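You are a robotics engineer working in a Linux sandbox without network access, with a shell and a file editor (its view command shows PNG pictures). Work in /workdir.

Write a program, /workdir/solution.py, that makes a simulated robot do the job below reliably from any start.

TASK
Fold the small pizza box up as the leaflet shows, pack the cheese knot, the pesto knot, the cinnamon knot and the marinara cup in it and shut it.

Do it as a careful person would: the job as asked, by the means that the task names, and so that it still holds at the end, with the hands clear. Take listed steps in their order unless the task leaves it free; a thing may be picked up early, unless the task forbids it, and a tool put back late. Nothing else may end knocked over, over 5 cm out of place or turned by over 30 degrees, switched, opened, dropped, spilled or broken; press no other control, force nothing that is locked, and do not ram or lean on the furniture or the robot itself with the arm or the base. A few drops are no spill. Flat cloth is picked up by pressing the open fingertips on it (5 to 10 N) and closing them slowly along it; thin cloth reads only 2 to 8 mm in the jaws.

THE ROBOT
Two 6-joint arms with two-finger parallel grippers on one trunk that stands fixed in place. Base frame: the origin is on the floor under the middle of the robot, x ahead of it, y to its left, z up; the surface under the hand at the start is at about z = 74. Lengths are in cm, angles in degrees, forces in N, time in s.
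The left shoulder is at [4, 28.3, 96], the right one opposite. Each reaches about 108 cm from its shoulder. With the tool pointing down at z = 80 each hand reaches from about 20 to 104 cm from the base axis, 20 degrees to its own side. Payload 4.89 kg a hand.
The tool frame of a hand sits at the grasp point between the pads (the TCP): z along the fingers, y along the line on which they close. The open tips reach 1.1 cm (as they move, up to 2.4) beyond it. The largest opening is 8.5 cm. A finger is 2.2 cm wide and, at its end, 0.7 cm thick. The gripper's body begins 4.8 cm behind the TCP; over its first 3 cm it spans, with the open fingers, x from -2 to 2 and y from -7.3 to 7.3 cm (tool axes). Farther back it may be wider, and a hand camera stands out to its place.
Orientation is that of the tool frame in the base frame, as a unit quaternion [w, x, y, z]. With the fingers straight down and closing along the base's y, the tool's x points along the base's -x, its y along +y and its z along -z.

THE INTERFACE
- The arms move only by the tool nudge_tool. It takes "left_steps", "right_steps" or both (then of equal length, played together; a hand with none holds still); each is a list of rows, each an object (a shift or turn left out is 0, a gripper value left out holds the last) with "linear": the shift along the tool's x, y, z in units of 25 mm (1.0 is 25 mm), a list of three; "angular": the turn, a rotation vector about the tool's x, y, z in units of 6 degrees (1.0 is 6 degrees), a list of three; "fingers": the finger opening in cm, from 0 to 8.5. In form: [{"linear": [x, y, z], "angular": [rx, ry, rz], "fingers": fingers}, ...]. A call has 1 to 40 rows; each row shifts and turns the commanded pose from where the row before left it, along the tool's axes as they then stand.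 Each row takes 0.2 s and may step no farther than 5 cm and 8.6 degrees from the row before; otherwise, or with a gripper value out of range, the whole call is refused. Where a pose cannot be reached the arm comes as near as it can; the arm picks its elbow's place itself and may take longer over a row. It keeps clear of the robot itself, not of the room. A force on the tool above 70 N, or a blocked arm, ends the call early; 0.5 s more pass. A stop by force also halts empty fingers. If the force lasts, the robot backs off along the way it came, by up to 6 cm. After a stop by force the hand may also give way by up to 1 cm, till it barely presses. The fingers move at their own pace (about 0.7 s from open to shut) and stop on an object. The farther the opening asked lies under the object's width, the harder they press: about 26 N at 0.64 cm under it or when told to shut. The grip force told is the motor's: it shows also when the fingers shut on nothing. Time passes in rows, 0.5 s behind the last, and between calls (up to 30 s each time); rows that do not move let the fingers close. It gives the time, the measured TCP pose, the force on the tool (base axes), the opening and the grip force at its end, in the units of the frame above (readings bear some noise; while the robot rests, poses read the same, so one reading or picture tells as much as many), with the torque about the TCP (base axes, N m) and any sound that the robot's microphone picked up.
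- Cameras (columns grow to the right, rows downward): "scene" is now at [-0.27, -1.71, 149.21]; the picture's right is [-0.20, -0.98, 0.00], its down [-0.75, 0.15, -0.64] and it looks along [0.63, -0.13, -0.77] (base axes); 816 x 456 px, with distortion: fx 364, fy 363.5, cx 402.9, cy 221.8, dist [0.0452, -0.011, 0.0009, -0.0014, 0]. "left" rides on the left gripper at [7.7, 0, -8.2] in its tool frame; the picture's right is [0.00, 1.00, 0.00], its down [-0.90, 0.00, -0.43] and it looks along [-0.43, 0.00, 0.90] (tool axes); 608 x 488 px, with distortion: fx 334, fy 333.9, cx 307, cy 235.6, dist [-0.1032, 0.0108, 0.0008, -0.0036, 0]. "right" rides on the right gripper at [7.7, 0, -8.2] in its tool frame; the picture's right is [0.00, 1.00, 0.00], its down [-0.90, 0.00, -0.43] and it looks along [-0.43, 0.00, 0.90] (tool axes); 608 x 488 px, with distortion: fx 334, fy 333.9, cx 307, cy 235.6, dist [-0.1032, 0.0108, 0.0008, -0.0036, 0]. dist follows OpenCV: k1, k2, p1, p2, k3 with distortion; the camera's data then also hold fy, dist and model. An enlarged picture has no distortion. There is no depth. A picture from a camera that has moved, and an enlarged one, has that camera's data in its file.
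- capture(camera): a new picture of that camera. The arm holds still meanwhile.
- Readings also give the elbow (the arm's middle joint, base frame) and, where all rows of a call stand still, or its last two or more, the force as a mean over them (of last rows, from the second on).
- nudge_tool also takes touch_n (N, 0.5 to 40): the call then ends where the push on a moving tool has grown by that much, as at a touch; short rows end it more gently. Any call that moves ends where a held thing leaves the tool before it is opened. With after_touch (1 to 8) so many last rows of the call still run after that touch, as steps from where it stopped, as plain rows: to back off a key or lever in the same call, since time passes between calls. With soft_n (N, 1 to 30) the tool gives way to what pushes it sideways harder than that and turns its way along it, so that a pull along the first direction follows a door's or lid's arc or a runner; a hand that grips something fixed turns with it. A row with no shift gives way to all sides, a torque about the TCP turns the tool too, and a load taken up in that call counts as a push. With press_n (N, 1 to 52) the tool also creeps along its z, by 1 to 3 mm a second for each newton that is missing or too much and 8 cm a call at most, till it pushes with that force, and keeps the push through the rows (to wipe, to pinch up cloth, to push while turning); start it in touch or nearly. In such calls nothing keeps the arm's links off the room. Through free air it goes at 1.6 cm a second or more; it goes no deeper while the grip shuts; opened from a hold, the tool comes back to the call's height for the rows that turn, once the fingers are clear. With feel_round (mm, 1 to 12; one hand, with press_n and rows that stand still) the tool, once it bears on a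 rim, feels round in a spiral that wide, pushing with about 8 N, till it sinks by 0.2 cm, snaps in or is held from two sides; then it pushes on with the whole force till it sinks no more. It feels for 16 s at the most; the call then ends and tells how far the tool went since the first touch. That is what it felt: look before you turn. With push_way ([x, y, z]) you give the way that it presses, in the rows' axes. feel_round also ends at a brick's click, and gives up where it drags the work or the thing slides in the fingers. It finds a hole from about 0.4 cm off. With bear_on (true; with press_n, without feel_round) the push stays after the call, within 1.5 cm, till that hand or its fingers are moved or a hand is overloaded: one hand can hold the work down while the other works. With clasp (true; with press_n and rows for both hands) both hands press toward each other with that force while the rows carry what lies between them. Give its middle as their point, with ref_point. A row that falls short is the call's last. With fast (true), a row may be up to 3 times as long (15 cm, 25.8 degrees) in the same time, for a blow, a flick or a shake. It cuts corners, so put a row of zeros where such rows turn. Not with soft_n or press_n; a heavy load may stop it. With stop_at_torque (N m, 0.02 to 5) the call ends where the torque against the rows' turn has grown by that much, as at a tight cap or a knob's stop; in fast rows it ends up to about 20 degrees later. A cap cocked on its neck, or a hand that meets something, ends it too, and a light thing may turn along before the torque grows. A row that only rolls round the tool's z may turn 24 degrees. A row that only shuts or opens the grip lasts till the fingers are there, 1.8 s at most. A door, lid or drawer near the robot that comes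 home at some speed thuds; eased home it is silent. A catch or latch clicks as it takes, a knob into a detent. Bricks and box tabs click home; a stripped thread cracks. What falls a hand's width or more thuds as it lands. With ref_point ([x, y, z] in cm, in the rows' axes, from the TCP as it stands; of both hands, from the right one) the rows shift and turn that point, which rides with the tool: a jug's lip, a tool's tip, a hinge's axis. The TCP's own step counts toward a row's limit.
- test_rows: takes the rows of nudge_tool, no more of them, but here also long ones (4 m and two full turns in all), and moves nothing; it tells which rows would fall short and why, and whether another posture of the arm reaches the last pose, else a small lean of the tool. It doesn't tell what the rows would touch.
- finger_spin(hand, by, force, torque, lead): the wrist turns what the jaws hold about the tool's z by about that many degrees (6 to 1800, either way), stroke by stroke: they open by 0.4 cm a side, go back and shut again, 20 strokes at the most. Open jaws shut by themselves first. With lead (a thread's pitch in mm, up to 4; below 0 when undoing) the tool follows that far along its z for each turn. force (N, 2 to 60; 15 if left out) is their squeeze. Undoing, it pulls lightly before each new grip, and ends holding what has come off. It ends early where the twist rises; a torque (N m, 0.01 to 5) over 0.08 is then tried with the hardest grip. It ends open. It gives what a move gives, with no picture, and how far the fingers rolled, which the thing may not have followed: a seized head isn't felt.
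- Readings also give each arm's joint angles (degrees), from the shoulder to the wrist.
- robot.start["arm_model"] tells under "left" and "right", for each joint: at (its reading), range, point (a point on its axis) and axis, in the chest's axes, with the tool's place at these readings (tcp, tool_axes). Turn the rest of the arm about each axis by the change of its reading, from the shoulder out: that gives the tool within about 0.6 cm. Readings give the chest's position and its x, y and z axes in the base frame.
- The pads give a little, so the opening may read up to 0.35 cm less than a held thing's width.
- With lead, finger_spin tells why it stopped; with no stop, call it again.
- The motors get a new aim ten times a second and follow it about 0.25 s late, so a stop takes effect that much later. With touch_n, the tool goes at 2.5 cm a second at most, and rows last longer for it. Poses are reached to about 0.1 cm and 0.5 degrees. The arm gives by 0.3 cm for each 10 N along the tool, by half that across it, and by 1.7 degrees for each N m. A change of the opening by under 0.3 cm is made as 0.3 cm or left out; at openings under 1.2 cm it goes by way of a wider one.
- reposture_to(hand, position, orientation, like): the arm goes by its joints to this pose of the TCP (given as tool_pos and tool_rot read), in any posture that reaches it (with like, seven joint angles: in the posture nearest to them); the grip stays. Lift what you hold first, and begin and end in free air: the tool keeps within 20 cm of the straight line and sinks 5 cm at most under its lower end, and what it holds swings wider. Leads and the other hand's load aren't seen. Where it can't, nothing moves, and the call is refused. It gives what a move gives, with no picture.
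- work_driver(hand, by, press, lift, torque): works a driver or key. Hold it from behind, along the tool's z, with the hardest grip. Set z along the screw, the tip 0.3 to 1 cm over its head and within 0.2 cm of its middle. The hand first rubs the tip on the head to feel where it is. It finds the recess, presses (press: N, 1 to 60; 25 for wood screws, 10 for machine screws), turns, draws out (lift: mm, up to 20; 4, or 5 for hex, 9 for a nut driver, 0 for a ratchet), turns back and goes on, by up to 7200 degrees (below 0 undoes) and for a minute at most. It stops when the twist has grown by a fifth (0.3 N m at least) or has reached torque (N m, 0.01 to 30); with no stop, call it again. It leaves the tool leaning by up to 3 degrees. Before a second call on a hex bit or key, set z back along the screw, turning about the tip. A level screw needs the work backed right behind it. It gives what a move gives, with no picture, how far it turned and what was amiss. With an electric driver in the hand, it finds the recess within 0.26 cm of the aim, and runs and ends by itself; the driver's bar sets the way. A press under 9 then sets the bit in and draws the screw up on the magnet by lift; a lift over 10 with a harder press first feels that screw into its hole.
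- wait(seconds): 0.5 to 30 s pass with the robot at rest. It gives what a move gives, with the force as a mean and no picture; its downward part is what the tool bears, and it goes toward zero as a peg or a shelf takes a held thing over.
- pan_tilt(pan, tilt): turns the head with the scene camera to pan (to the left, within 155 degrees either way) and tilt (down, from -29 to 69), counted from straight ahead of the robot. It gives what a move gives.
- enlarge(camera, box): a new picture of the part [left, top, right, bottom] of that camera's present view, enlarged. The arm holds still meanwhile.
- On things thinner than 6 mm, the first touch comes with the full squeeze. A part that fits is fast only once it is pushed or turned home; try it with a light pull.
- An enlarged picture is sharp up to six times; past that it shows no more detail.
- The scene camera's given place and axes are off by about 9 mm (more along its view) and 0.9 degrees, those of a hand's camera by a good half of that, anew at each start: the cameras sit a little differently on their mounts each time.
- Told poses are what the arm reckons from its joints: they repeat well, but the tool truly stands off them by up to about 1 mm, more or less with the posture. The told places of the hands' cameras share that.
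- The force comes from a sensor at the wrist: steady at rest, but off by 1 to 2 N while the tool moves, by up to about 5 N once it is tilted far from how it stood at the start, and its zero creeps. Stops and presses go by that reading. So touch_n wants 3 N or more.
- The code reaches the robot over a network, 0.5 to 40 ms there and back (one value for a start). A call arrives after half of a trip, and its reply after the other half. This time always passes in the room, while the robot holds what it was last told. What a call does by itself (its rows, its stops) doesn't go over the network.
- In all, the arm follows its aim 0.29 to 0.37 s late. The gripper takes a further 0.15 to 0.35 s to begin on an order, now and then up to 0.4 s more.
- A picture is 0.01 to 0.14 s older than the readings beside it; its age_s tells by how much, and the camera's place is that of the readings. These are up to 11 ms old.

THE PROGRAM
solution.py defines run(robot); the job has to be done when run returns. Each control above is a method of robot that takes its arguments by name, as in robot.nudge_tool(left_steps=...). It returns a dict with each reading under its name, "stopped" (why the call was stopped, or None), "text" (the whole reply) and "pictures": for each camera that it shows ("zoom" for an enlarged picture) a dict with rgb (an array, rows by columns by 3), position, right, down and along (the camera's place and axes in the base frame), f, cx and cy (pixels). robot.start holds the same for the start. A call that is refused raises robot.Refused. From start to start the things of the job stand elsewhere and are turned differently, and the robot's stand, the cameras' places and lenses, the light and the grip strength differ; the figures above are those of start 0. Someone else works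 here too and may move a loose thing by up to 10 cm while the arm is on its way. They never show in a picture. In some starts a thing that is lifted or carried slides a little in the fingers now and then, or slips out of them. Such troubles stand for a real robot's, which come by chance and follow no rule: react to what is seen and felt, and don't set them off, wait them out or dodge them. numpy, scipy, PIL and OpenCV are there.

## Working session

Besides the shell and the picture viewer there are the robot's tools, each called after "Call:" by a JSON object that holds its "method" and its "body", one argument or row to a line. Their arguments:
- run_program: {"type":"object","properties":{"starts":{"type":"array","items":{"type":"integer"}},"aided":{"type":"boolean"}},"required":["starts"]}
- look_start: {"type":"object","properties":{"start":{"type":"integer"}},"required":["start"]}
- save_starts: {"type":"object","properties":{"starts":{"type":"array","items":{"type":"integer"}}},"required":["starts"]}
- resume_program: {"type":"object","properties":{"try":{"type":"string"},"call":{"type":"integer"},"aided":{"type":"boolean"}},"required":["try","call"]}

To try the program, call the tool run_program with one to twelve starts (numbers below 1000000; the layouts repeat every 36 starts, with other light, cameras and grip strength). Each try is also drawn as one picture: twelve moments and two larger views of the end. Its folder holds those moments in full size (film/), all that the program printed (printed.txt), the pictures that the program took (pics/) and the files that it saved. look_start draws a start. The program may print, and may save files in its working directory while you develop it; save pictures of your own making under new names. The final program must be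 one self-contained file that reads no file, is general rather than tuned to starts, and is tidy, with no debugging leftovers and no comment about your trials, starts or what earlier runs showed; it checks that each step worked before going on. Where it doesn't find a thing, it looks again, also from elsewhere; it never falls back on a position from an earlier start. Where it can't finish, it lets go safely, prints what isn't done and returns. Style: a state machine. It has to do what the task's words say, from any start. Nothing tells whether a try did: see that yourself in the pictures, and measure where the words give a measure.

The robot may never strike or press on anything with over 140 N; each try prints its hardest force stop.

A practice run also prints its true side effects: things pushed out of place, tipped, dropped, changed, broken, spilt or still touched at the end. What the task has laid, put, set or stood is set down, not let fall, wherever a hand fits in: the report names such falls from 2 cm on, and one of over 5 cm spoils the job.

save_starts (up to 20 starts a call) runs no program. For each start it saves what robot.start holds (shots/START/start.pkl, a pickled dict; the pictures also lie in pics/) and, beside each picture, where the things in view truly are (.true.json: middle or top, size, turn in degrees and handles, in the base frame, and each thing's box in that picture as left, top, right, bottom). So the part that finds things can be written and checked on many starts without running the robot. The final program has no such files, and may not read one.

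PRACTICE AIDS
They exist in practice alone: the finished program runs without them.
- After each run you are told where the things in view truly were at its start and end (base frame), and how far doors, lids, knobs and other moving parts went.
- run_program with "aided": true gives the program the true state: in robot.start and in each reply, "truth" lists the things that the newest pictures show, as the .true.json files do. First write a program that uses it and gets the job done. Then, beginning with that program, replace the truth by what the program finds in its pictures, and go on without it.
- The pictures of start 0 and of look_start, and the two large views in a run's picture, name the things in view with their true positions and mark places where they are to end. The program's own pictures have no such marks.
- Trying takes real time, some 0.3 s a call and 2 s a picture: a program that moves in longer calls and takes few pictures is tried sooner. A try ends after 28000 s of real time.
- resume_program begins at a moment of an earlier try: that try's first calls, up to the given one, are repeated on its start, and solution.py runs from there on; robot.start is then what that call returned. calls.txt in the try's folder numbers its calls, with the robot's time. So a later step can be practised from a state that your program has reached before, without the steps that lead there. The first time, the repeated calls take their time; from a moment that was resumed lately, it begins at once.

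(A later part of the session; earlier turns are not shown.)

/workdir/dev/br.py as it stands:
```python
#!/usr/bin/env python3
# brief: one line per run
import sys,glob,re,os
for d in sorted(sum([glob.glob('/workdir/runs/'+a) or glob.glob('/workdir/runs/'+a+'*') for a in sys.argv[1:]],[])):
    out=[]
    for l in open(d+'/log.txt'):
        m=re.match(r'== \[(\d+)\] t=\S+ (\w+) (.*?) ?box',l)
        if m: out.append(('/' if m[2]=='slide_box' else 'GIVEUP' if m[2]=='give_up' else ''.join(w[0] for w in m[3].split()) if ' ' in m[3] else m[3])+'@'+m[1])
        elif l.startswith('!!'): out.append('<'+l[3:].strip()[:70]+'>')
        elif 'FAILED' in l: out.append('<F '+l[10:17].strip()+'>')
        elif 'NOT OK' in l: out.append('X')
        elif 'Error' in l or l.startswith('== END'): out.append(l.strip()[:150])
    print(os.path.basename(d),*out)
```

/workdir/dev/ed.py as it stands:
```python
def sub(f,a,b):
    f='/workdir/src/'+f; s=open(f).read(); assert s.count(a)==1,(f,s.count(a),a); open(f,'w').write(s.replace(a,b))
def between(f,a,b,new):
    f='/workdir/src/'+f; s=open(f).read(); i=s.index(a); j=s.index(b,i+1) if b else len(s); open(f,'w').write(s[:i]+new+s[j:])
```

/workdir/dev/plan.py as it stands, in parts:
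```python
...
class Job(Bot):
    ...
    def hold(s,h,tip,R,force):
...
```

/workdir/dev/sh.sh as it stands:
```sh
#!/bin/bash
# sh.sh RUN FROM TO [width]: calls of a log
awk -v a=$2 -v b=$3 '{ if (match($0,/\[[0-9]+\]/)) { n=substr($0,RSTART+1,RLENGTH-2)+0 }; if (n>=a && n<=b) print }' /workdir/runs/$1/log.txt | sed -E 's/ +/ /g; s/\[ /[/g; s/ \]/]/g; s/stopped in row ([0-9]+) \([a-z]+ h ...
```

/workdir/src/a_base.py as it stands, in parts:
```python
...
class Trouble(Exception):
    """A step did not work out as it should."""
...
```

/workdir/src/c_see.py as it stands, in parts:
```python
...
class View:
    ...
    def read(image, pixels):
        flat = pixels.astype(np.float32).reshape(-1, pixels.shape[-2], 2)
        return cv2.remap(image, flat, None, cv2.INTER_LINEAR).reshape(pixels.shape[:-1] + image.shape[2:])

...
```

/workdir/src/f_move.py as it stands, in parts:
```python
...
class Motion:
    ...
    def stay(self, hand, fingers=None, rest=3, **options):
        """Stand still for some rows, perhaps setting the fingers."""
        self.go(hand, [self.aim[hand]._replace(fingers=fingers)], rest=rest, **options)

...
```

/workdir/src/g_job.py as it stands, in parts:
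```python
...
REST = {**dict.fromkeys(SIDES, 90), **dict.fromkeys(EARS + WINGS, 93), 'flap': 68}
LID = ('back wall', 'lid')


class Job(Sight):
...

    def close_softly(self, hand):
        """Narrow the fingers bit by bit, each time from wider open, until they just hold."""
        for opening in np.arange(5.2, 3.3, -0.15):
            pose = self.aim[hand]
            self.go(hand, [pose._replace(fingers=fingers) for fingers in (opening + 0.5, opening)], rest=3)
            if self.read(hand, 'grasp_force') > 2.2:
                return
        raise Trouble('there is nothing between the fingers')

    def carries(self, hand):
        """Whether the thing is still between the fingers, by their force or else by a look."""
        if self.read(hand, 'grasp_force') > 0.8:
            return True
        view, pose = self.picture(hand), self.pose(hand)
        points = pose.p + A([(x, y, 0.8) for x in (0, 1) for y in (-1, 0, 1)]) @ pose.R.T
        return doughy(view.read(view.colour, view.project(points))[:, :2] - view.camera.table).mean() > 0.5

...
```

```bash
cd /workdir; cat runs/049_start16/log.txt
```

```text
([38.5, 21.2, 75.7], -86.0, [4.8, 4.6, 2.7])
wedge 4.5 ['1.4s 4.52/0.0 z79.5 F-0.3', '1.5s 4.52/0.1 z78.98 F-0.9', '1.4s 4.52/0.1 z78.52 F0.8', '1.4s 4.59/1.8 z78.19 F4.6', '2.1s 4.52/0.8 z77.45 F-0.4', '1.5s 4.52/1.2 z76.99 F-0.6']
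    lift 1.6s 4.52/0.6 z79.05 F-1.0 ([38.4, 21.1, 77.8], -77.0, [4.8, 4.6, 2.7]) 1.4s 4.52/0.7 z77.02 F0.0
wedge 4.4 ['1.4s 4.39/0.0 z79.53 F0.0', '1.5s 4.39/0.1 z78.99 F-0.1', '1.4s 4.39/0.1 z78.5 F0.0', '1.4s 4.46/0.8 z78.01 F0.8', '1.4s 4.46/0.5 z77.53 F0.4', '1.5s 4.46/1.2 z77.04 F-0.1']
    lift 1.6s 4.46/0.5 z79.01 F-1.1 ([38.4, 21.1, 77.7], -77.0, [4.8, 4.6, 2.7]) 1.4s 4.46/0.9 z77.02 F0.3
wedge 4.3 ['1.4s 4.32/0.1 z79.48 F-0.6', '1.5s 4.32/0.0 z78.95 F-0.2', '1.4s 4.32/0.2 z78.57 F1.0', '1.4s 4.39/1.7 z78.22 F5.6', '1.4s 4.36/0.1 z77.5 F0.5', '1.5s 4.36/1.6 z77.07 F0.7']
    lift 1.6s 4.36/1.1 z79.02 F-1.4 ([38.5, 21.2, 77.7], -77.0, [4.8, 4.6, 2.7]) 1.4s 4.36/1.7 z77.02 F-0.2
wedge 4.2 ['1.4s 4.22/0.1 z79.48 F0.4', '1.5s 4.22/0.0 z78.99 F0.3', '1.4s 4.29/0.4 z78.52 F0.1', '2.2s 4.32/5.4 z77.98 F1.1', '1.1s 4.22/1.7 z77.59 F1.9 L', '1.4s 4.22/1.4 z77.12 F1.3']
    lift 1.7s 4.22/1.0 z79.09 F-1.2 ([38.3, 21.0, 77.7], -77.0, [4.8, 4.6, 2.7]) 1.4s 4.22/1.3 z77.07 F0.5
    lift 1.6s 4.72/0.1 z79.12 F-0.8 ([38.4, 21.1, 75.7], -77.0, [4.8, 4.6, 2.7]) 1.5s 4.72/0.1 z77.07 F-0.1
    lift 1.7s 4.72/0.0 z79.08 F-0.2 ([38.4, 21.1, 75.7], -77.0, [4.8, 4.6, 2.7]) 1.4s 4.72/0.1 z77.1 F-0.1
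close 4.7 ['1.7s 4.72/0.1', '1.7s 4.72/0.0', '1.4s 4.72/0.0', '1.7s 4.72/0.1', '1.6s 4.72/0.0', '1.7s 4.72/0.1', '1.7s 4.72/0.1', '1.6s 4.72/0.1', '1.6s 4.72/0.1', '1.4s 4.72/0.0', '1.5s 4.72/0.0', '1.7s 4.72/0.1', '1.7s 4.72/0.0', '1.7s 4.72/0.0']
    lift 1.6s 4.65/0.0 z79.04 F-0.6 ([38.4, 21.1, 75.7], -77.0, [4.8, 4.6, 2.7]) 1.5s 4.65/0.0 z77.06 F0.2
    lift 1.6s 4.65/0.0 z79.11 F-0.8 ([38.4, 21.1, 75.7], -77.0, [4.8, 4.6, 2.7]) 1.4s 4.65/0.1 z77.12 F-0.5
close 4.6 ['1.7s 4.65/0.1', '1.6s 4.65/0.0', '1.4s 4.65/0.1', '1.7s 4.65/0.1', '1.7s 4.65/0.0', '1.6s 4.65/0.0', '1.5s 4.65/0.0', '1.7s 4.65/0.1', '1.7s 4.65/0.0', '1.5s 4.65/0.1', '1.8s 4.65/0.1', '1.7s 4.65/0.0', '1.7s 4.65/0.0', '1.9s 4.65/0.1']
    lift 1.6s 4.55/0.8 z79.06 F-1.0 ([38.4, 21.1, 77.7], -77.0, [4.8, 4.6, 2.7]) 1.5s 4.55/0.6 z77.06 F0.5
    lift 1.7s 4.55/0.1 z79.1 F-0.7 ([38.4, 21.2, 75.7], -77.0, [4.8, 4.6, 2.7]) 1.4s 4.55/0.0 z77.05 F0.2
close 4.55 ['1.6s 4.55/0.8', '1.7s 4.55/0.6', '1.6s 4.55/0.3', '1.6s 4.55/0.1', '1.7s 4.55/0.0', '1.7s 4.55/0.1', '1.6s 4.55/0.0', '1.7s 4.55/0.0', '1.6s 4.55/0.0', '1.8s 4.55/0.0', '1.8s 4.55/0.2', '1.6s 4.55/0.0', '1.7s 4.55/0.2', '1.7s 4.55/0.0']
    lift 1.7s 4.52/1.0 z79.04 F-0.8 ([38.4, 21.2, 77.7], -77.0, [4.8, 4.6, 2.7]) 1.4s 4.49/0.3 z77.08 F0.4
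    lift 1.6s 4.52/0.8 z79.08 F-0.9 ([38.3, 21.2, 77.7], -77.0, [4.8, 4.6, 2.7]) 1.5s 4.52/0.6 z77.07 F-0.2
close 4.5 ['1.9s 4.49/0.7', '1.7s 4.52/0.6', '1.5s 4.52/1.0', '1.7s 4.55/0.8', '1.5s 4.55/0.5', '1.9s 4.55/0.0', '1.6s 4.49/0.8', '2.1s 4.52/1.2', '1.6s 4.55/1.3', '1.7s 4.55/1.2', '1.7s 4.55/0.1', '1.7s 4.55/0.0', '1.7s 4.49/1.1', '1.6s 4.52/0.7']
    lift 1.7s 4.52/1.0 z79.09 F-0.5 ([38.4, 21.2, 77.8], -77.0, [4.8, 4.6, 2.7]) 1.4s 4.52/0.7 z77.06 F0.7
    lift 1.6s 4.52/0.7 z79.07 F-0.8 ([38.4, 21.2, 77.7], -77.0, [4.8, 4.6, 2.7]) 1.5s 4.52/0.6 z77.1 F0.1
close 4.45 ['1.7s 4.52/0.4', '1.7s 4.46/1.0', '1.7s 4.49/1.4', '1.7s 4.49/1.1', '1.7s 4.52/0.6', '1.6s 4.55/1.1', '1.7s 4.49/1.6', '1.9s 4.49/1.4', '1.7s 4.52/0.9', '1.9s 4.55/0.9', '1.6s 4.49/1.0', '1.9s 4.49/0.8', '1.7s 4.52/0.7', '1.7s 4.52/0.8']
    lift 1.6s 4.46/1.2 z79.06 F-1.3 ([38.4, 21.1, 77.7], -77.0, [4.8, 4.6, 2.7]) 1.4s 4.46/1.1 z77.08 F-0.4
    lift 1.7s 4.22/0.5 z79.11 F-0.8 ([38.3, 21.2, 77.8], -77.0, [4.8, 4.6, 2.7]) 1.4s 4.22/1.5 z77.05 F-0.3
close 4.4 ['1.7s 4.46/1.3', '1.9s 4.29/1.0', '1.7s 4.29/1.1', '1.9s 4.29/1.4', '1.9s 4.29/1.7', '1.8s 4.29/1.5', '1.7s 4.29/0.6', '1.7s 4.29/1.8', '1.5s 4.29/1.5', '1.7s 4.39/0.8', '1.7s 4.46/0.7', '1.6s 4.46/1.0', '1.9s 4.22/1.7', '1.8s 4.22/1.0']
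```

```bash
cd /workdir; cat dev/ed.py; python3 - <<'EOF'
exec(open('dev/ed.py').read())
between('src/g_job.py', '    def close_softly(self, hand):', '    def carries(self, hand):', '''    def close_softly(self, hand):
        """Narrow the fingers bit by bit, each time from wider open, until they just hold."""
        widest, enough = GRIPS[self.task.name]
        for opening in widest - 0.08 * np.arange(14):
            self.go(hand, [self.aim[hand]._replace(fingers=fingers) for fingers in (widest + 0.6, opening)], rest=3)
            forces = [self.read(hand, 'grasp_force')]
            while forces[0] > enough / 2 and len(forces) < 3:
                self.stay(hand, rest=1)
                forces.append(self.read(hand, 'grasp_force'))
            if np.median(forces) > enough:
                return
        raise Trouble('there is nothing between the fingers')

''')
sub('src/g_job.py', "LID = ('back wall', 'lid')\n", "LID = ('back wall', 'lid')\nGRIPS = dict(zip(THINGS, ((4.85, 0.8), (4.85, 0.8), (4.85, 2), (5.25, 2))))  # first opening, holding force\n")
sub('src/g_job.py', "self.read(hand, 'grasp_force') > 0.8:", "self.read(hand, 'grasp_force') > 0.4:")
EOF
sed -n '/def close_softly/,/def carries/p' src/g_job.py; python3 dev/br.py 046_start10; python3 dev/br.py 046_start14
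```

```text
def sub(f,a,b):
    f='/workdir/src/'+f; s=open(f).read(); assert s.count(a)==1,(f,s.count(a),a); open(f,'w').write(s.replace(a,b))
def between(f,a,b,new):
    f='/workdir/src/'+f; s=open(f).read(); i=s.index(a); j=s.index(b,i+1) if b else len(s); open(f,'w').write(s[:i]+new+s[j:])
    def close_softly(self, hand):
        """Narrow the fingers bit by bit, each time from wider open, until they just hold."""
        for opening in np.arange(5.2, 3.3, -0.15):
            pose = self.aim[hand]
            self.go(hand, [pose._replace(fingers=fingers) for fingers in (opening + 0.5, opening)], rest=3)
            if self.read(hand, 'grasp_force') > 2.2:
                return
        raise Trouble('there is nothing between the fingers')

    def carries(self, hand):
046_start10 ls@26 /@50 rs@59 rbe@84 lbe@103 /@122 rfe@133 lfe@151 /@169 /@179 fw@189 iw@213 rw@253 lw@278 flap@302 lift@326 raise@345 ck@362 pk@383 ck@404 mc@424 <pack: there is nothing between the fingers> mc@444 mc@448 shut@463 == END t=1156.3 calls 486 cpu 20 [ 63.2 -25.3 153. ] FW=89 WT=88 IW=91 LID=92 FLAP=88 RS=90 RW=91 RFE=90 RBE=92 LFE=90
046_start14 /@25 rs@36 /@61 ls@70 rfe@96 lfe@115 rbe@134 /@153 lbe@162 fw@181 /@205 iw@216 rw@256 /@280 lw@289 flap@313 lift@338 raise@357 ck@374 pk@396 ck@419 mc@440 <pack: there is nothing between the fingers> mc@461 mc@463 shut@479 == END t=1140.0 calls 503 cpu 20 [  62.7   -8.2 -140. ] FW=90 WT=87 IW=92 BW=88 LID=92 FLAP=87 LS=91 LW=92 LFE=90 LBE=92Traceback (most recent call last):
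  File "<stdin>", line 2, in <module>
  File "<string>", line 4, in between
FileNotFoundError: [Errno 2] No such file or directory: '/workdir/src/src/g_job.py'
```

```bash
cd /workdir; cat src/a_base.py | sed -n 1,182p
```

```text
"""Fold a small pizza box, pack three knots and a sauce cup into it and shut it.

Lengths are in cm, angles in degrees, forces in N. The box frame has its origin on the table
under the middle of the box's base, x towards its right side, y towards its lid and z up.
"""
import heapq
import re
from collections import defaultdict, namedtuple
from contextlib import suppress
from functools import lru_cache, partial
from itertools import groupby, product

import cv2
import numpy as np
from scipy import ndimage, sparse
from scipy.optimize import linear_sum_assignment
from scipy.sparse.csgraph import dijkstra
from scipy.spatial.transform import Rotation

A = np.array
X, Y, UP = np.eye(3)
TABLE = 74.0
HANDS = ('left', 'right')
OTHER = {'left': 'right', 'right': 'left'}


class Trouble(Exception):
    """A step did not work out as it should."""


class Blocked(Trouble):
    """There is no free way for the arms; nothing has moved."""


# ---------------------------------------------------------------------------------- geometry

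def sin(degrees):
    return np.sin(np.radians(degrees))


def cos(degrees):
    return np.cos(np.radians(degrees))


def dot(a, b):
    return (a * b).sum(-1)


def norm(v):
    return np.linalg.norm(v, axis=-1)


def unit(v):
    return v / (norm(v)[..., None] + 1e-12)


def wrap(degrees):
    return (degrees + 180) % 360 - 180


def heading(degrees):
    return A([cos(degrees), sin(degrees), 0.0])


def azimuth(v):
    return np.degrees(np.arctan2(v[1], v[0]))


def rot(axis, degrees):
    x, y, z = axis
    cross = A([[0, -z, y], [z, 0, -x], [-y, x, 0]])
    return np.eye(3) + sin(degrees) * cross + (1 - cos(degrees)) * cross @ cross


def angle_between(R0, R1):
    return np.degrees(np.arccos(np.clip((np.trace(R0.T @ R1) - 1) / 2, -1, 1)))


def down(yaw, lean=0, toward=0):
    """Tool pointing down with its x along `yaw`, its body leaning to the azimuth `toward`."""
    return rot(heading(toward + 90), lean) @ rot(UP, yaw) @ np.diag([1.0, -1, -1])


# --------------------------------------------------------------------------------- the blank

CARD = 0.3
Panel = namedtuple('Panel', 'parent hinge out outline')


def cut_blank():
    """The panels as they lie flat: parent, a point on the crease, outward azimuth, outline."""
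    def band(y0, half0, y1, half1):
        return [(-half0, y0), (half0, y0), (half1, y1), (-half1, y1)]

    panels = {
        'base': (None, (0, 0), 0, band(-9.65, 9.15, 9.65, 9.15)),
        'front wall': ('base', (0, -9.65), -90, band(-9.65, 9.15, -14.7, 9.15)),
        'wall top': ('front wall', (0, -14.7), -90, band(-14.7, 8.8, -15.45, 8.8)),
        'inner wall': ('wall top', (0, -15.45), -90, band(-15.45, 8.8, -20.15, 8.6)),
        'back wall': ('base', (0, 9.65), 90, band(9.65, 9.0, 14.75, 9.0)),
        'lid': ('back wall', (0, 14.75), 90, band(14.75, 8.65, 33.1, 8.65)),
        'flap': ('lid', (0, 33.1), 90, band(33.1, 8.2, 37.35, 7.05)),
    }
    side = A([(9.15, -9.35), (14.25, -9.35), (14.25, 9.35), (9.15, 9.35)])
    ear = A([(9.35, 9.35), (14.05, 9.35), (14.05, 13.15), (13.1, 15.18), (9.35, 15.18)])
    wing = A([(8.65, 15.3), (10.3, 16.2), (12, 18.2), (13, 20.2), (13, 30.85), (8.65, 32.4)])
    for hand, sx in (('right', 1), ('left', -1)):
        panels[f'{hand} side'] = ('base', (9.15 * sx, 0), 90 - 90 * sx, side * (sx, 1))
        panels[f'{hand} wing'] = ('lid', (8.65 * sx, 25.5), 90 - 90 * sx, wing * (sx, 1))
        for end, sy in (('front', -1), ('back', 1)):
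            panels[f'{hand} {end} ear'] = (f'{hand} side', (11.7 * sx, 9.35 * sy), 90 * sy,
                                           ear * (sx, sy))
    blank = {}
    for name, (parent, hinge, out, outline) in panels.items():
        outline = A(outline, float)
        if cv2.contourArea(outline.astype(np.float32), oriented=True) < 0:
            outline = outline[::-1]
        blank[name] = Panel(parent, A([*hinge, CARD / 2]), out,
                            np.c_[outline, np.full(len(outline), CARD / 2)])
    return blank


BLANK = cut_blank()


class Box:
    """Where the box lies and how far each of its panels is folded."""

    def __init__(self, pose=(0, 0, 0), folds=()):
        self.pose = A(pose, float)
        self.folds = {**dict.fromkeys(BLANK, 0.0), **dict(folds)}
        self.origin = A([pose[0], pose[1], TABLE])
        self.axes = rot(UP, pose[2])
        self.frames = {}
        for name, panel in BLANK.items():
            R, t = self.frames[panel.parent] if panel.parent else (self.axes, self.origin)
            bend = rot(heading(panel.out - 90), self.folds[name])
            self.frames[name] = R @ bend, t + R @ (panel.hinge - bend @ panel.hinge)

    def at(self, pose):
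        return Box(pose, self.folds)

    def folded(self, folds):
        return Box(self.pose, {**self.folds, **folds})

    def world(self, points):
        return self.origin + A(points, float) @ self.axes.T

    def local(self, points):
        return (points - self.origin) @ self.axes

    def corners(self, name):
        R, t = self.frames[name]
        return BLANK[name].outline @ R.T + t

    def distance(self, points):
        """From points to the nearest panel that stands off the table."""
        nearest = np.full(points.shape[:-1], 99.0)
        for name, (R, t) in self.frames.items():
            if self.corners(name)[:, 2].max() > TABLE + 1:
                outline, flat = BLANK[name].outline, (points - t) @ R
                gap = norm(flat - np.clip(flat, outline.min(0), outline.max(0))) - CARD / 2
                nearest = np.minimum(nearest, gap)
        return nearest

    def outline(self):
        """Points along the edges of all panels, in the box frame."""
        rings = [self.corners(name) for name in BLANK]
        return self.local(np.concatenate([ring + (np.roll(ring, 1, 0) - ring) * k / 4
                                          for ring in rings for k in range(4)]))

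    def pierced(self, eye, points):
        """For each panel, at what share of the way from the eye to each point the ray meets it."""
        shares = []
        for name, (R, t) in self.frames.items():
            outline = BLANK[name].outline
            start, ray = (eye - t) @ R, (points - eye) @ R
            share = (CARD / 2 - start[2]) / np.where(abs(ray[:, 2]) < 1e-6, 1e-6, ray[:, 2])
            outward = np.cross(np.roll(outline, -1, 0) - outline, UP)
            inside = ((start + ray * share[:, None]) @ outward.T < dot(outline, outward)).all(1)
            shares.append(np.where(inside & (share > 0), share, np.inf))
        return A(shares)
```

```bash
cd /workdir; cat src/c_see.py
```

```text
# ------------------------------------------------------------------------------------ seeing

GRID_LOW, GRID_SIZE, CELL = A([0.0, -140.0]), (290, 460), 0.5
GRID = GRID_LOW + CELL * np.moveaxis(np.indices(GRID_SIZE), 0, -1)


class Camera:
    """What is known of one hand camera: how it sits off its told place, and its colours."""

    def __init__(self):
        self.offset = np.zeros(6)
        self.card = A([0.18, -0.34])
        self.table = A([0.0, -0.02])


class View:
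    """One picture of a hand camera; colours are kept as log(R/G), log(B/G) and log brightness."""

    def __init__(self, picture, camera, obstructions=()):
        self.camera = camera
        self.told = A(picture['position'], float)
        self.told_axes = A([picture[k] for k in ('right', 'down', 'along')], float).T
        self.focal = A([picture['f'], picture.get('fy', picture['f'])])
        self.middle = A([picture['cx'], picture['cy']])
        self.dist = picture.get('dist', np.zeros(5))
        rgb = np.log(cv2.GaussianBlur(picture['rgb'].astype(np.float32), (0, 0), 0.9) + 3)
        self.colour = np.dstack([rgb[..., 0] - rgb[..., 1], rgb[..., 2] - rgb[..., 1], rgb.mean(2)])
        top = rgb.max(2)
        dark = (top < np.percentile(top, 80) - 0.85) & (norm(self.colour[..., :2]) < 0.3)
        parts, _ = ndimage.label(cv2.morphologyEx(dark.astype(np.uint8), cv2.MORPH_OPEN, np.ones((7, 7))))
        hidden = ((parts > 0) & (np.bincount(parts.ravel())[parts] > 2500)).astype(np.uint8)
        for centre, radius in obstructions:
            depth = (centre - self.told) @ self.told_axes[:, 2]
            if depth > max(radius, 0.6 * norm(centre - self.told)):
                size = radius * self.focal[0] * norm(centre - self.told) / depth ** 2
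                cv2.circle(hidden, [int(k) for k in self.project(centre)], int(size), 1, -1)
        self.seen = 1 - cv2.dilate(hidden, np.ones((7, 7))).astype(np.float32)

    @property
    def eye(self):
        return self.told + self.told_axes @ self.camera.offset[:3]

    def project(self, points, offset=None):
        offset = self.camera.offset if offset is None else offset
        p = (points - self.told) @ self.told_axes - offset[:3]
        p = p - np.cross(np.radians(offset[3:]), p)
        depth = np.maximum(p[..., 2], 1e-3)
        x, y = p[..., 0] / depth, p[..., 1] / depth
        r2 = np.minimum(x * x + y * y, 2.2)
        k1, k2, p1, p2, k3 = self.dist
        gain = 1 + r2 * (k1 + r2 * (k2 + r2 * k3))
        xy = np.stack([x * gain + (2 * p1 * x * y + p2 * (r2 + 2 * x * x)) * (r2 < 2.2),
                       y * gain + (2 * p2 * x * y + p1 * (r2 + 2 * y * y)) * (r2 < 2.2)], -1)
        return self.middle + self.focal * np.clip(xy, -9, 9)

    @staticmethod
    def read(image, pixels):
        flat = pixels.astype(np.float32).reshape(-1, pixels.shape[-2], 2)
        return cv2.remap(image, flat, None, cv2.INTER_LINEAR).reshape(pixels.shape[:-1] + image.shape[2:])

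    def from_above(self, image, height=0.0):
        """An image of this view laid on the map's grid, at a height over the table."""
        return self.read(image, self.project(np.dstack([GRID, np.full(GRID_SIZE, TABLE + height)])))

    def card(self):
        """How much each pixel looks like card, from 0 to 1."""
        off = (self.colour[..., :2] - self.camera.card) / (0.17, 0.2)
        card = np.exp(-dot(off, off) ** 1.5 * 0.7).astype(np.float32)
        return cv2.morphologyEx(card, cv2.MORPH_CLOSE, np.ones((5, 5)))

    def contrast(self):
        """How sharply the brightness changes round each pixel."""
        change = cv2.morphologyEx(self.colour[..., 2], cv2.MORPH_GRADIENT, np.ones((3, 3)))
        return cv2.GaussianBlur(np.minimum(change, 0.5), (0, 0), 1.2)


def edge_samples(spacing=0.6):
    """Points along the outline of every flat panel: panel number, point, way along the edge."""
    rows = []
    for number, panel in enumerate(BLANK.values()):
        for a, b in zip(panel.outline, np.roll(panel.outline, -1, 0)):
            count = int(norm(b - a) / spacing)
            rows += [[number, *(a + (b - a) * (k + 0.5) / count), *unit(b - a)] for k in range(count)]
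    rows = A(rows)
    return rows[:, 0].astype(int), rows[:, 1:4], rows[:, 4:]


EDGE_PANEL, EDGE_POINT, EDGE_WAY = edge_samples()


def placed(box, panels, points):
    """Where points of the flat blank are, each on its panel of the folded box."""
    R, t = (A(each)[panels] for each in zip(*box.frames.values()))
    return np.einsum('nij,nj->ni', R, points) + t


class Edges:
    """The edges of the box as one view should show them."""

    def __init__(self, box, view):
        R = A([frame[0] for frame in box.frames.values()])[EDGE_PANEL]
        self.panel, self.flat = EDGE_PANEL, EDGE_POINT
        points, way = self.points(box), np.einsum('nij,nj->ni', R, EDGE_WAY)
        outward = unit(np.cross(way, points - view.eye))
        outward *= np.sign(dot(outward, np.cross(way, R[..., 2])))[:, None]
        self.flat = EDGE_POINT + np.outer(np.sign(dot(outward, R[..., 2])), UP * CARD / 2)
        points = self.points(box)
        pixels = view.project(points)
        own = np.arange(len(BLANK))[:, None] == EDGE_PANEL
        front = np.where(own, np.inf, box.pierced(view.eye, points - 0.1 * outward)).min(0)
        keep = (front > 1 - 0.5 / norm(points - view.eye)) & (view.read(view.seen, pixels) > 0.99)
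        tangent = unit(view.project(points + 0.2 * way) - pixels)
        normal = tangent[:, ::-1] * (1, -1)
        normal *= np.sign(dot(normal, view.project(points + 0.2 * outward) - pixels))[:, None]
        behind = np.minimum(box.pierced(view.eye, points + 0.25 * outward).min(0),
                            box.pierced(view.eye, points + 0.7 * outward).min(0))
        self.rim = np.isinf(behind)[keep]
        self.panel, self.flat, self.pixels, self.normal = (
            each[keep] for each in (self.panel, self.flat, pixels, normal))

    def points(self, box):
        return placed(box, self.panel, self.flat)

    def match(self, view, card, reach):
        """How far out along its normal each rim sample finds the card's rim, and how plainly."""
        steps = np.arange(-reach - 3, reach + 3.1, 0.5)
        line = self.pixels[:, None] + steps[:, None] * self.normal[:, None]
        cardness, seen = view.read(card, line), view.read(view.seen, line) > 0.99
        fall = (cardness[:, :-12] - cardness[:, 12:]) * seen[:, :-12] * seen[:, 12:]
        colour = view.read(view.colour, line)[..., :2]
        slope = norm(colour[:, 8:-4] - colour[:, 4:-8]) * (fall > 0.35)
        weight = slope * np.exp(-0.5 * (steps[6:-6] / reach) ** 2)
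        near = abs(np.arange(slope.shape[1]) - weight.argmax(1)[:, None]) <= 4
        peak = np.maximum(slope - 0.6 * (slope * near).max(1, keepdims=True), 0) * near
        found = self.rim & (peak.sum(1) > 0)
        return peak @ steps[6:-6] / (peak.sum(1) + 1e-9), found


def fit_box(views, box, loose=None, slide=(1.0, 3.0), calibrate=False, reaches=(12, 8, 5, 3, 3)):
    """Fit the box's pose, the `loose` folds and, if asked, the cameras to the rims in the views.

    `loose` and `slide` tell how far off the folds and the pose may be. Gives the box, the share
    of the rim that was found in place, and the uncertainty that is left in each figure.
    """
    loose = loose or {}
    cameras = list({id(view.camera): view.camera for view in views}.values()) * calibrate
    first = np.concatenate([box.pose, [box.folds[name] for name in loose]] + [np.zeros(6)] * len(cameras))
    spread = np.r_[slide[0], slide[0], slide[1], list(loose.values()), [0.5] * 6 * len(cameras)]
    size = 3 + len(loose)
    state = np.concatenate([first[:size]] + [camera.offset for camera in cameras])
    cards = [view.card() for view in views]

    def build(values):
        return Box(values[:3], {**box.folds, **dict(zip(loose, values[3:size]))})

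    for reach in reaches:
        now = build(state)
        nudged = [build(state + 0.01 * step) for step in np.eye(len(state))[:size]]
        slopes, misses, expected = [], [], 0
        for view, card in zip(views, cards):
            edges = Edges(now, view)
            if not edges.rim.any():
                continue
            miss, found = edges.match(view, card, reach)
            moved = [view.project(edges.points(each)) for each in nudged]
            for camera in cameras:
                moved += [view.project(edges.points(now), camera.offset + 0.01 * step)
                          if camera is view.camera else edges.pixels for step in np.eye(6)]
            slopes.append((dot(A(moved) - edges.pixels, edges.normal).T / 0.01)[found])
            misses.append(miss[found])
            expected += edges.rim.sum()
        if not expected:
            return box, 0.0, spread[:size]
        J, miss, change = np.concatenate(slopes), np.concatenate(misses), np.zeros(len(state))
        for scale in (reach, reach / 2, reach / 3, reach / 3):
            weight = 0.1 / (1 + ((miss - J @ change) / scale) ** 2) ** 2
            normal = J.T @ (J * weight[:, None]) + np.diag(spread ** -2.0)
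            change = np.linalg.solve(normal, J.T @ (weight * miss) + (first - state) / spread ** 2)
        state = state + change
        for k, camera in enumerate(cameras):
            camera.offset = state[size + 6 * k:size + 6 * k + 6]
    share = (abs(miss - J @ change) < 2).sum() / max(expected, 25)
    return build(state), share, np.sqrt(np.diag(np.linalg.inv(normal)))[:size]


def search_box(views, box, turn=180, shift=np.inf):
    """Slide and turn the box's silhouette over the views; gives the best pose and its score."""
    seen = sum(view.from_above(view.seen) for view in views)
    card = sum(view.from_above((2 * view.card() - 1) * view.seen) for view in views)
    card = (card / np.maximum(seen, 1)).astype(np.float32)[::2, ::2]
    eye, cells = views[0].eye, GRID[::2, ::2]
    best = (-np.inf, box)
    for yaw in box.pose[2] + np.arange(-turn, turn, 3.0):
        turned, shape = box.at([*box.pose[:2], yaw]), np.zeros((101, 101), np.uint8)
        for name in BLANK:
            ray = turned.corners(name) - eye
            shadow = (eye + ray * (TABLE - eye[2]) / np.minimum(ray[:, 2:], -5) - turned.origin)[:, 1::-1]
            cv2.fillConvexPoly(shape, np.round((shadow + 50) * 16).astype(np.int32), 1, shift=4)
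        kernel = (2.0 * shape - cv2.dilate(shape, np.ones((7, 7)))) / shape.sum()
        score = cv2.filter2D(card, -1, kernel.astype(np.float32), borderType=cv2.BORDER_CONSTANT)
        score[norm(cells - box.pose[:2]) > shift] = -np.inf
        where = np.unravel_index(score.argmax(), score.shape)
        if score[where] > best[0]:
            best = (score[where], turned.at([*cells[where], wrap(yaw)]))
    return best[1], best[0]


def fold_range(name):
    """Between which folds a panel may rest."""
    return (-40, 104) if 'ear' in name else (0, 88) if name == 'back wall' else (0, 100)


def measure_box(views, box, names, loose):
    """The box as the views show it, where it may have moved and the named folds may be anything."""
    cards = [((2 * view.card() - 1) * view.seen)[::2, ::2] for view in views]
    contrasts = [(view.contrast() - 0.12) * view.seen for view in views]

    def likeness(guess):
        """Card fills the box's silhouette, its raised edges stand out, its folds are as expected."""
        total = -sum(3 * min(abs(guess.folds[name] - box.folds[name]), 35) for name in names)
        edges = placed(guess, EDGE_PANEL, EDGE_POINT)
        edges = edges[edges[:, 2] > TABLE + 2.5]
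        for view, card, contrast in zip(views, cards, contrasts):
            shape = np.zeros(card.shape, np.uint8)
            for name in BLANK:
                cv2.fillConvexPoly(shape, np.round(view.project(guess.corners(name)) * 8).astype(np.int32), 1, shift=4)
            total += card[shape > 0].sum()
            if len(edges):
                shown = guess.pierced(view.eye, edges).min(0) > 0.98
                total += 30 * view.read(contrast, view.project(edges)) @ shown
        return total

    for lost in (False, True):
        guess = search_box(views, box, turn=45, shift=20)[0] if lost else box
        guess = guess.at(fit_box(views, guess, {**loose, **dict.fromkeys(names, 10)}, slide=(2, 5))[0].pose)
        if names:
            step = (4, 8, 18)[len(names) - 1]
            low, high = A([fold_range(name) for name in names]).T
            trials = product(*(np.arange(a, b + 1, step) for a, b in zip(low, high)))
            trials, best = [[box.folds[name] for name in names], *trials], None
            for step in (8, 8, 4, 4, 2, 1, 1):
                best = max(trials, key=lambda folds: likeness(guess.folded(dict(zip(names, folds)))))
                trials = np.clip(A(best) + step * A(list(product((0, -1, 1), repeat=len(names)))), low, high)
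            guess = guess.folded(dict(zip(names, best)))
        fitted, share, _ = fit_box(views, guess, {**loose, **dict.fromkeys(names, 3)}, reaches=(8, 5, 3, 3))
        if share > 0.6:
            return guess.at(fitted.pose)
    return None
```

```bash
cd /workdir; python3 - <<'EOF'
exec(open('dev/ed.py').read())
between('g_job.py', '    def close_softly(self, hand):', '    def carries(self, hand):', '''    def close_softly(self, hand):
        """Narrow the fingers bit by bit, each time from wider open, until they just hold."""
        widest, enough = GRIPS[self.task.name]
        for opening in widest - 0.08 * np.arange(14):
            self.go(hand, [self.aim[hand]._replace(fingers=fingers) for fingers in (widest + 0.6, opening)], rest=3)
            forces = [self.read(hand, 'grasp_force')]
            while forces[0] > enough / 2 and len(forces) < 3:
                self.stay(hand, rest=1)
                forces.append(self.read(hand, 'grasp_force'))
            if np.median(forces) > enough:
                return
        raise Trouble('there is nothing between the fingers')

''')
sub('g_job.py', "LID = ('back wall', 'lid')\n", "LID = ('back wall', 'lid')\nGRIPS = dict(zip(THINGS, ((4.85, 0.8), (4.85, 0.8), (4.85, 2), (5.25, 2))))  # first opening, holding force\n")
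sub('g_job.py', "self.read(hand, 'grasp_force') > 0.8:", "self.read(hand, 'grasp_force') > 0.4:")
EOF
dev/sh.sh 046_start10 424 450 170 'op [345]\.'; dev/sh.sh 046_start14 440 466 170 'op [345]\.'; cat dev/ld.py
```

```text
 [424] r n6 tip [-4.21 0.02 25.65] F [0. 0.4 0.2] op 8.48 gf 0.1 | [62.8 -25.9 153.] FW=89 WT=88 IW=91 RS=90 RFE=90 RBE=92 LS=90 LW=91 LFE=90 LBE=93
 ~ [425] inspect err [0.09 0.15 0.55] 
 ~ judge cinnamon knot ok
== [424] pack marinara cup box [62.65 -26. 153.55]
 [426] r n9 tip [22.11 -4.03 10.71] F [-0.4 0. -0.3] op 6.99 gf 0.0 | [62.8 -25.9 153.] FW=89 WT=88 IW=91 BW=29 RS=90 RW=91 RFE=90 RBE=92 LFE=90
 [428] r n5 tip [22.3 -3.98 0.62] F [-0. -0.2 0.4] op 6.99 gf 0.0 | [62.8 -25.9 153.] FW=89 WT=88 IW=91 BW=29 RS=90 RW=91 RFE=90 RBE=92 LFE=90
 [429] r n5 tip [22.3 -3.98 0.62] F [0.2 -0.22 0.4] op 5.21 gf 0.0 | [62.8 -25.9 153.] FW=89 WT=88 IW=91 BW=29 RS=90 RW=91 RFE=90 RBE=92 LFE=90
 [430] r n5 tip [22.3 -3.98 0.62] F [0.2 -0.45 0.4] op 5.08 gf 0.1 | [62.8 -25.9 153.] FW=89 WT=88 IW=91 BW=29 RS=90 RW=91 RFE=90 RBE=92 LFE=90
 [431] r n5 tip [22.3 -3.98 0.62] F [0.1 -0.27 0.4] op 4.97 gf 0.2 | [62.8 -25.9 153.] FW=89 WT=88 IW=91 BW=29 RS=90 RW=91 RFE=90 RBE=92 LFE=90
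 [432] r n5 tip [22.3 -3.98 0.62] F [0.2 -0.22 0.4] op 4.72 gf 0.0 | [62.8 -25.9 153.] FW=89 WT=88 IW=91 BW=29 RS=90 RW=91 RFE=90 RBE=92 LFE=90
 [433] r n5 tip [22.3 -3.98 0.62] F [0.1 -0.36 0.6] op 4.59 gf 0.1 | [62.8 -25.9 153.] FW=89 WT=88 IW=91 BW=29 RS=90 RW=91 RFE=90 RBE=92 LFE=90
 [434] r n5 tip [22.3 -3.98 0.62] F [0.2 -0.22 0.6] op 4.48 gf 0.0 | [62.8 -25.9 153.] FW=89 WT=88 IW=91 BW=29 RS=90 RW=91 RFE=90 RBE=92 LFE=90
 [435] r n5 tip [22.3 -3.98 0.62] F [0.1 -0.36 0.2] op 4.35 gf 0.1 | [62.8 -25.9 153.] FW=89 WT=88 IW=91 BW=29 RS=90 RW=91 RFE=90 RBE=92 LFE=90
 [436] r n5 tip [22.3 -3.98 0.62] F [0.2 -0.31 0.5] op 4.13 gf 0.1 | [62.8 -25.9 153.] FW=89 WT=88 IW=91 BW=29 RS=90 RW=91 RFE=90 RBE=92 LFE=90
 [437] r n5 tip [22.3 -3.98 0.62] F [0.0 -0.4 0.4] op 4.0 gf 0.0 | [62.8 -25.9 153.] FW=89 WT=88 IW=91 BW=29 RS=90 RW=91 RFE=90 RBE=92 LFE=90
 [438] r n5 tip [22.3 -3.98 0.62] F [0.2 -0.22 0.5] op 3.83 gf 0.0 | [62.8 -25.9 153.] FW=89 WT=88 IW=91 BW=29 RS=90 RW=91 RFE=90 RBE=92 LFE=90
 [439] r n5 tip [22.3 -3.98 0.62] F [0.2 -0.31 0.4] op 3.67 gf 0.1 | [62.8 -25.9 153.] FW=89 WT=88 IW=91 BW=29 RS=90 RW=91 RFE=90 RBE=92 LFE=90
 [440] r n5 tip [22.3 -3.98 0.62] F [0.2 -0.54 0.4] op 3.56 gf 0.1 | [62.8 -25.9 153.] FW=89 WT=88 IW=91 BW=29 RS=90 RW=91 RFE=90 RBE=92 LFE=90
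 [441] r n5 tip [22.3 -3.98 0.62] F [0.1 -0.36 0.4] op 3.35 gf 0.1 | [62.8 -25.9 153.] FW=89 WT=88 IW=91 BW=29 RS=90 RW=91 RFE=90 RBE=92 LFE=90
!! pack: there is nothing between the fingers
 [442] r n4 tip [22.3 -3.98 0.62] F [-0. -0.4 0.5] op 5.37 gf 0.1 | [62.8 -25.9 153.] FW=89 WT=88 IW=91 BW=29 RS=90 RW=91 RFE=90 RBE=92 LFE=90
 [443] r n6 tip [22.29 -4.03 12.13] F [-0.1 -0.09 -0.7] op 5.37 gf 0.0 | [62.8 -25.9 153.] FW=89 WT=88 IW=91 BW=29 RS=90 RW=91 RFE=90 RBE=92 LFE=90
 [444] r n9 tip [-4.21 7. 25.69] F [0.5 -0.18 0.2] op 8.53 gf 0.1 | [62.8 -25.9 153.] WT=88 BW=29 RS=90 RW=91 RBE=92 LS=90 LW=91 LFE=90 LBE=93
 ~ [445] inspect err [0.09 0.18 0.6] 
== [444] pack marinara cup box [62.64 -26.01 153.6]
 [446] r n9 tip [22.27 -4.07 10.61] F [-0.1 -0.09 -0.2] op 7.05 gf 0.0 | [62.8 -25.9 153.] FW=89 WT=88 IW=91 BW=29 RS=90 RW=91 RFE=90 RBE=92 LFE=90
 [448] r n8 tip [18.06 -3.84 19.56] F [0.4 -0.1 0.] op 8.53 gf 0.1 | [62.8 -25.9 153.] FW=89 WT=88 IW=91 BW=29 RS=90 RW=91 RFE=90 RBE=92 LFE=90
== [448] pack marinara cup box [62.64 -26.01 153.6]
 [450] r n7 tip [25.19 3.88 10.69] F [0.3 -0.18 0.] op 7.05 gf 0.0 | [62.8 -25.9 153.] FW=89 WT=88 IW=91 BW=29 RS=90 RW=91 RFE=90 RBE=92
 [440] r n7 tip [-4.17 0.04 25.59] F [0.2 1.23 1.2] op 8.51 gf 0.0 | [62.7 -8.3 -140.] FW=90 WT=87 IW=92 LID=8 RS=90 RFE=90 LS=91 LW=92 LFE=90 LBE=93
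 ~ [441] inspect err [-0.22 -0.09 -0.29] 
 ~ judge cinnamon knot ok
== [440] pack marinara cup box [62.81 -8.09 -140.29]
 [442] l n5 tip [-10.46 -27.81 51.69] F [1.0 -0.19 0.1] op 5.92 gf 0.1 | [62.7 -8.3 -140.] FW=90 WT=87 IW=92 LID=8 RS=90 RFE=90 LS=91 LW=92 LFE=90 LBE=93
 [443] r n9 tip [-5.09 -28.95 10.58] F [-0.7 0.5 0.2] op 7.04 gf 0.0 | [62.7 -8.3 -140.] FW=90 WT=87 IW=92 RS=90 RFE=90 RBE=91 LS=91 LFE=90 LBE=93
 [445] r n4 tip [-5.22 -28.92 0.71] F [-0.1 0.41 0.4] op 7.04 gf 0.2 | [62.7 -8.3 -140.] FW=90 WT=87 IW=92 RS=90 RFE=90 RBE=91 LS=91 LFE=90 LBE=93
 [446] r n5 tip [-5.22 -28.93 0.73] F [0.0 0.36 0.7] op 5.24 gf 0.1 | [62.7 -8.3 -140.] FW=90 WT=87 IW=92 RS=90 RFE=90 RBE=91 LS=91 LFE=90 LBE=93
 [447] r n5 tip [-5.22 -28.93 0.72] F [-0.3 0.26 0.7] op 5.08 gf 0.0 | [62.7 -8.3 -140.] FW=90 WT=87 IW=92 RS=90 RFE=90 RBE=91 LS=91 LFE=90 LBE=93
 [448] r n5 tip [-5.22 -28.93 0.72] F [-0.4 0.24 0.5] op 4.88 gf 0.0 | [62.7 -8.3 -140.] FW=90 WT=87 IW=92 RS=90 RFE=90 RBE=91 LS=91 LFE=90 LBE=93
 [449] r n5 tip [-5.22 -28.93 0.73] F [-0.2 0.19 0.3] op 4.81 gf 0.1 | [62.7 -8.3 -140.] FW=90 WT=87 IW=92 RS=90 RFE=90 RBE=91 LS=91 LFE=90 LBE=93
 [450] r n5 tip [-5.22 -28.93 0.72] F [-0.2 0.33 1.] op 4.61 gf 0.1 | [62.7 -8.3 -140.] FW=90 WT=87 IW=92 RS=90 RFE=90 RBE=91 LS=91 LFE=90 LBE=93
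 [451] r n5 tip [-5.22 -28.93 0.73] F [-0.0 0.2 0.8] op 4.45 gf 0.0 | [62.7 -8.3 -140.] FW=90 WT=87 IW=92 RS=90 RFE=90 RBE=91 LS=91 LFE=90 LBE=93
 [452] r n5 tip [-5.22 -28.93 0.73] F [-0.1 0.41 0.7] op 4.32 gf 0.1 | [62.7 -8.3 -140.] FW=90 WT=87 IW=92 RS=90 RFE=90 RBE=91 LS=91 LFE=90 LBE=93
 [453] r n5 tip [-5.22 -28.93 0.73] F [-0.1 0.3 0.7] op 4.12 gf 0.0 | [62.7 -8.3 -140.] FW=90 WT=87 IW=92 RS=90 RFE=90 RBE=91 LS=91 LFE=90 LBE=93
 [454] r n5 tip [-5.22 -28.93 0.73] F [0.0 0.22 0.5] op 4.03 gf 0.0 | [62.7 -8.3 -140.] FW=90 WT=87 IW=92 RS=90 RFE=90 RBE=91 LS=91 LFE=90 LBE=93
 [455] r n5 tip [-5.22 -28.93 0.73] F [-0.4 0.4 0.5] op 3.83 gf 0.0 | [62.7 -8.3 -140.] FW=90 WT=87 IW=92 RS=90 RFE=90 RBE=91 LS=91 LFE=90 LBE=93
 [456] r n5 tip [-5.22 -28.93 0.73] F [-0.4 0.38 0.7] op 3.76 gf 0.1 | [62.7 -8.3 -140.] FW=90 WT=87 IW=92 RS=90 RFE=90 RBE=91 LS=91 LFE=90 LBE=93
 [457] r n5 tip [-5.22 -28.93 0.73] F [-0.1 0.27 0.5] op 3.56 gf 0.1 | [62.7 -8.3 -140.] FW=90 WT=87 IW=92 RS=90 RFE=90 RBE=91 LS=91 LFE=90 LBE=93
 [458] r n5 tip [-5.22 -28.93 0.72] F [-0.3 0.26 0.6] op 3.44 gf 0.0 | [62.7 -8.3 -140.] FW=90 WT=87 IW=92 RS=90 RFE=90 RBE=91 LS=91 LFE=90 LBE=93
!! pack: there is nothing between the fingers
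 [459] r n4 tip [-5.22 -28.93 0.73] F [-0.0 0.14 0.7] op 5.44 gf 0.0 | [62.7 -8.3 -140.] FW=90 WT=87 IW=92 RS=90 RFE=90 RBE=91 LS=91 LFE=90 LBE=93
 [460] r n6 tip [-5.23 -28.86 12.28] F [-0.2 0.83 0.6] op 5.44 gf 0.0 | [62.7 -8.3 -140.] FW=90 WT=87 IW=92 RS=90 RFE=90 RBE=91 LS=91 LFE=90 LBE=93
 [461] r n10 tip [-4.31 6.95 25.6] F [-0.4 0.74 0.5] op 8.51 gf 0.0 | [62.7 -8.3 -140.] WT=87 BW=32 LID=8 RS=90 RW=92 RBE=91 LS=91 LW=92 LFE=90 LBE=93
 ~ [462] inspect err [-0.14 -0.04 -0.28] 
== [461] pack marinara cup box [62.78 -8.18 -140.28]
 [463] r n19 tip [-5.26 -28.96 10.62] F [-0.9 1.05 0.7] op 7.04 gf 0.1 | [62.7 -8.3 -140.] FW=90 WT=87 IW=92 RS=90 RFE=90 RBE=91 LS=91 LFE=90 LBE=93
== [463] pack marinara cup box [62.78 -8.18 -140.28]
 [465] r n3 tip [-9.28 -21.44 10.64] F [-0.5 0.59 1.] op 7.04 gf 0.0 | [62.7 -8.3 -140.] FW=90 WT=87 IW=92 RS=90 RFE=90 RBE=91 LS=91 LFE=90 LBE=93
import glob,pickle,json,time,sys,os
from PIL import Image
for f in sorted(glob.glob('/workdir/src/[a-y]_*.py')): exec(compile(open(f).read(),f,'exec'))
np.set_printoptions(precision=2,suppress=True,linewidth=200)
def truth(s):
    T={}
    for c in ['scene','left','right']:
        for t in json.load(open(f'/workdir/shots/{s}/pics/000_{c}.true.json'))['things']: T[t['name']]=t
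    return T
def start(s): return pickle.load(open(f'/workdir/shots/{s}/start.pkl','rb'))
def tpose(T): b=T['small pizza box']; return A([*b['centre'][:2],b['yaw']])
def overlay(rgb,view,box,k=2):
    im=cv2.resize(rgb,None,fx=k,fy=k,interpolation=cv2.INTER_CUBIC); e=Edges(box,view)
    for p,r in zip(e.pixels,e.rim): cv2.circle(im,(int(round((p[0]+.5)*k-.5)),int(round((p[1]+.5)*k-.5))),1,(255,0,0) if r else (0,0,255),-1)
    return im
def sheet(tiles,n,name='m'):
    tiles=list(tiles); tiles+=[tiles[0]*0]*(-len(tiles)%n)
    Image.fromarray(np.vstack([np.hstack(tiles[i:i+n]) for i in range(0,len(tiles),n)])).save(f'/workdir/pics/{name}.png')
def looks(run):
    d=(glob.glob(f"/workdir/runs/{run}") or glob.glob(f"/workdir/runs/{run}*"))[0]; D=pickle.load(open(d+'/looks.pkl','rb'))
    P=[p for p in sorted(glob.glob(d+'/pics/*_left.png')+glob.glob(d+'/pics/*_right.png'),key=lambda p:int(os.path.basename(p).split('_')[0])) if not os.path.basename(p).startswith('000')][-len(D):]
    assert len(P)==len(D),(len(P),len(D))
    for e,p in zip(D,P):
        assert p.endswith(e['hand']+'.png'); e['file']=p; e['run']=os.path.basename(d)
    return D
def picture(e):
    j=json.load(open(e['file'][:-3]+'json')); j=j.get('camera',j) if isinstance(j.get('camera'),dict) else j
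    j['rgb']=A(Image.open(e['file']).convert('RGB')); return j
def view(e,cam=None):
    if cam is None: cam=Camera(); vars(cam).update(e['camera'])
    p=picture(e); v=View(p,cam,zip(e['other'],RADII+0.5)); v.rgb=p['rgb']; return v
def label(im,t):
    im=np.ascontiguousarray(im); cv2.putText(im,t,(4,16),cv2.FONT_HERSHEY_SIMPLEX,0.55,(0,0,0),3); cv2.putText(im,t,(4,16),cv2.FONT_HERSHEY_SIMPLEX,0.55,(255,255,0),1); return im
def job_at(run,k):
    """A Job in the state saved at call k, with the arms where calls.txt / log say"""
    s=pickle.load(open(f'/workdir/runs/{run}/state{k}.pkl','rb'))
    class R: start=s.get('reading') or {h+'_'+w:v for h in HANDS for w,v in (('tool_pos',[50,20*ARMS[h].side,110]),('tool_rot',[0,0,1,0]),('opening',8.5))}
    job=Job(R); job.room.maps=s['maps'].astype(np.float32)/4; job.box=Box(*s['box']); job.places.update(s['places']); job.done,job.locked=s['done'],s['locked']
    return job
def room_picture(job,k=2):
    m=job.room.maps; im=np.zeros(GRID_SIZE+(3,),np.uint8); im[m[...,0]>0]=150; im[m[...,1]<=0]=(200,60,60); im[m[...,2]<=0]=(60,60,200); im[footprint(job.box)]=(200,170,100)
    im=cv2.resize(im,None,fx=k,fy=k,interpolation=cv2.INTER_NEAREST)
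    for h,c in zip(HANDS,((0,255,0),(255,255,0))):
        for b,r in zip(job.shape(h),RADII): cv2.circle(im,[int(v) for v in ((b[:2]-GRID_LOW)/CELL*k)[::-1]],int(r/CELL*k),c,1)
    return np.ascontiguousarray(im[::-1,::-1])
```

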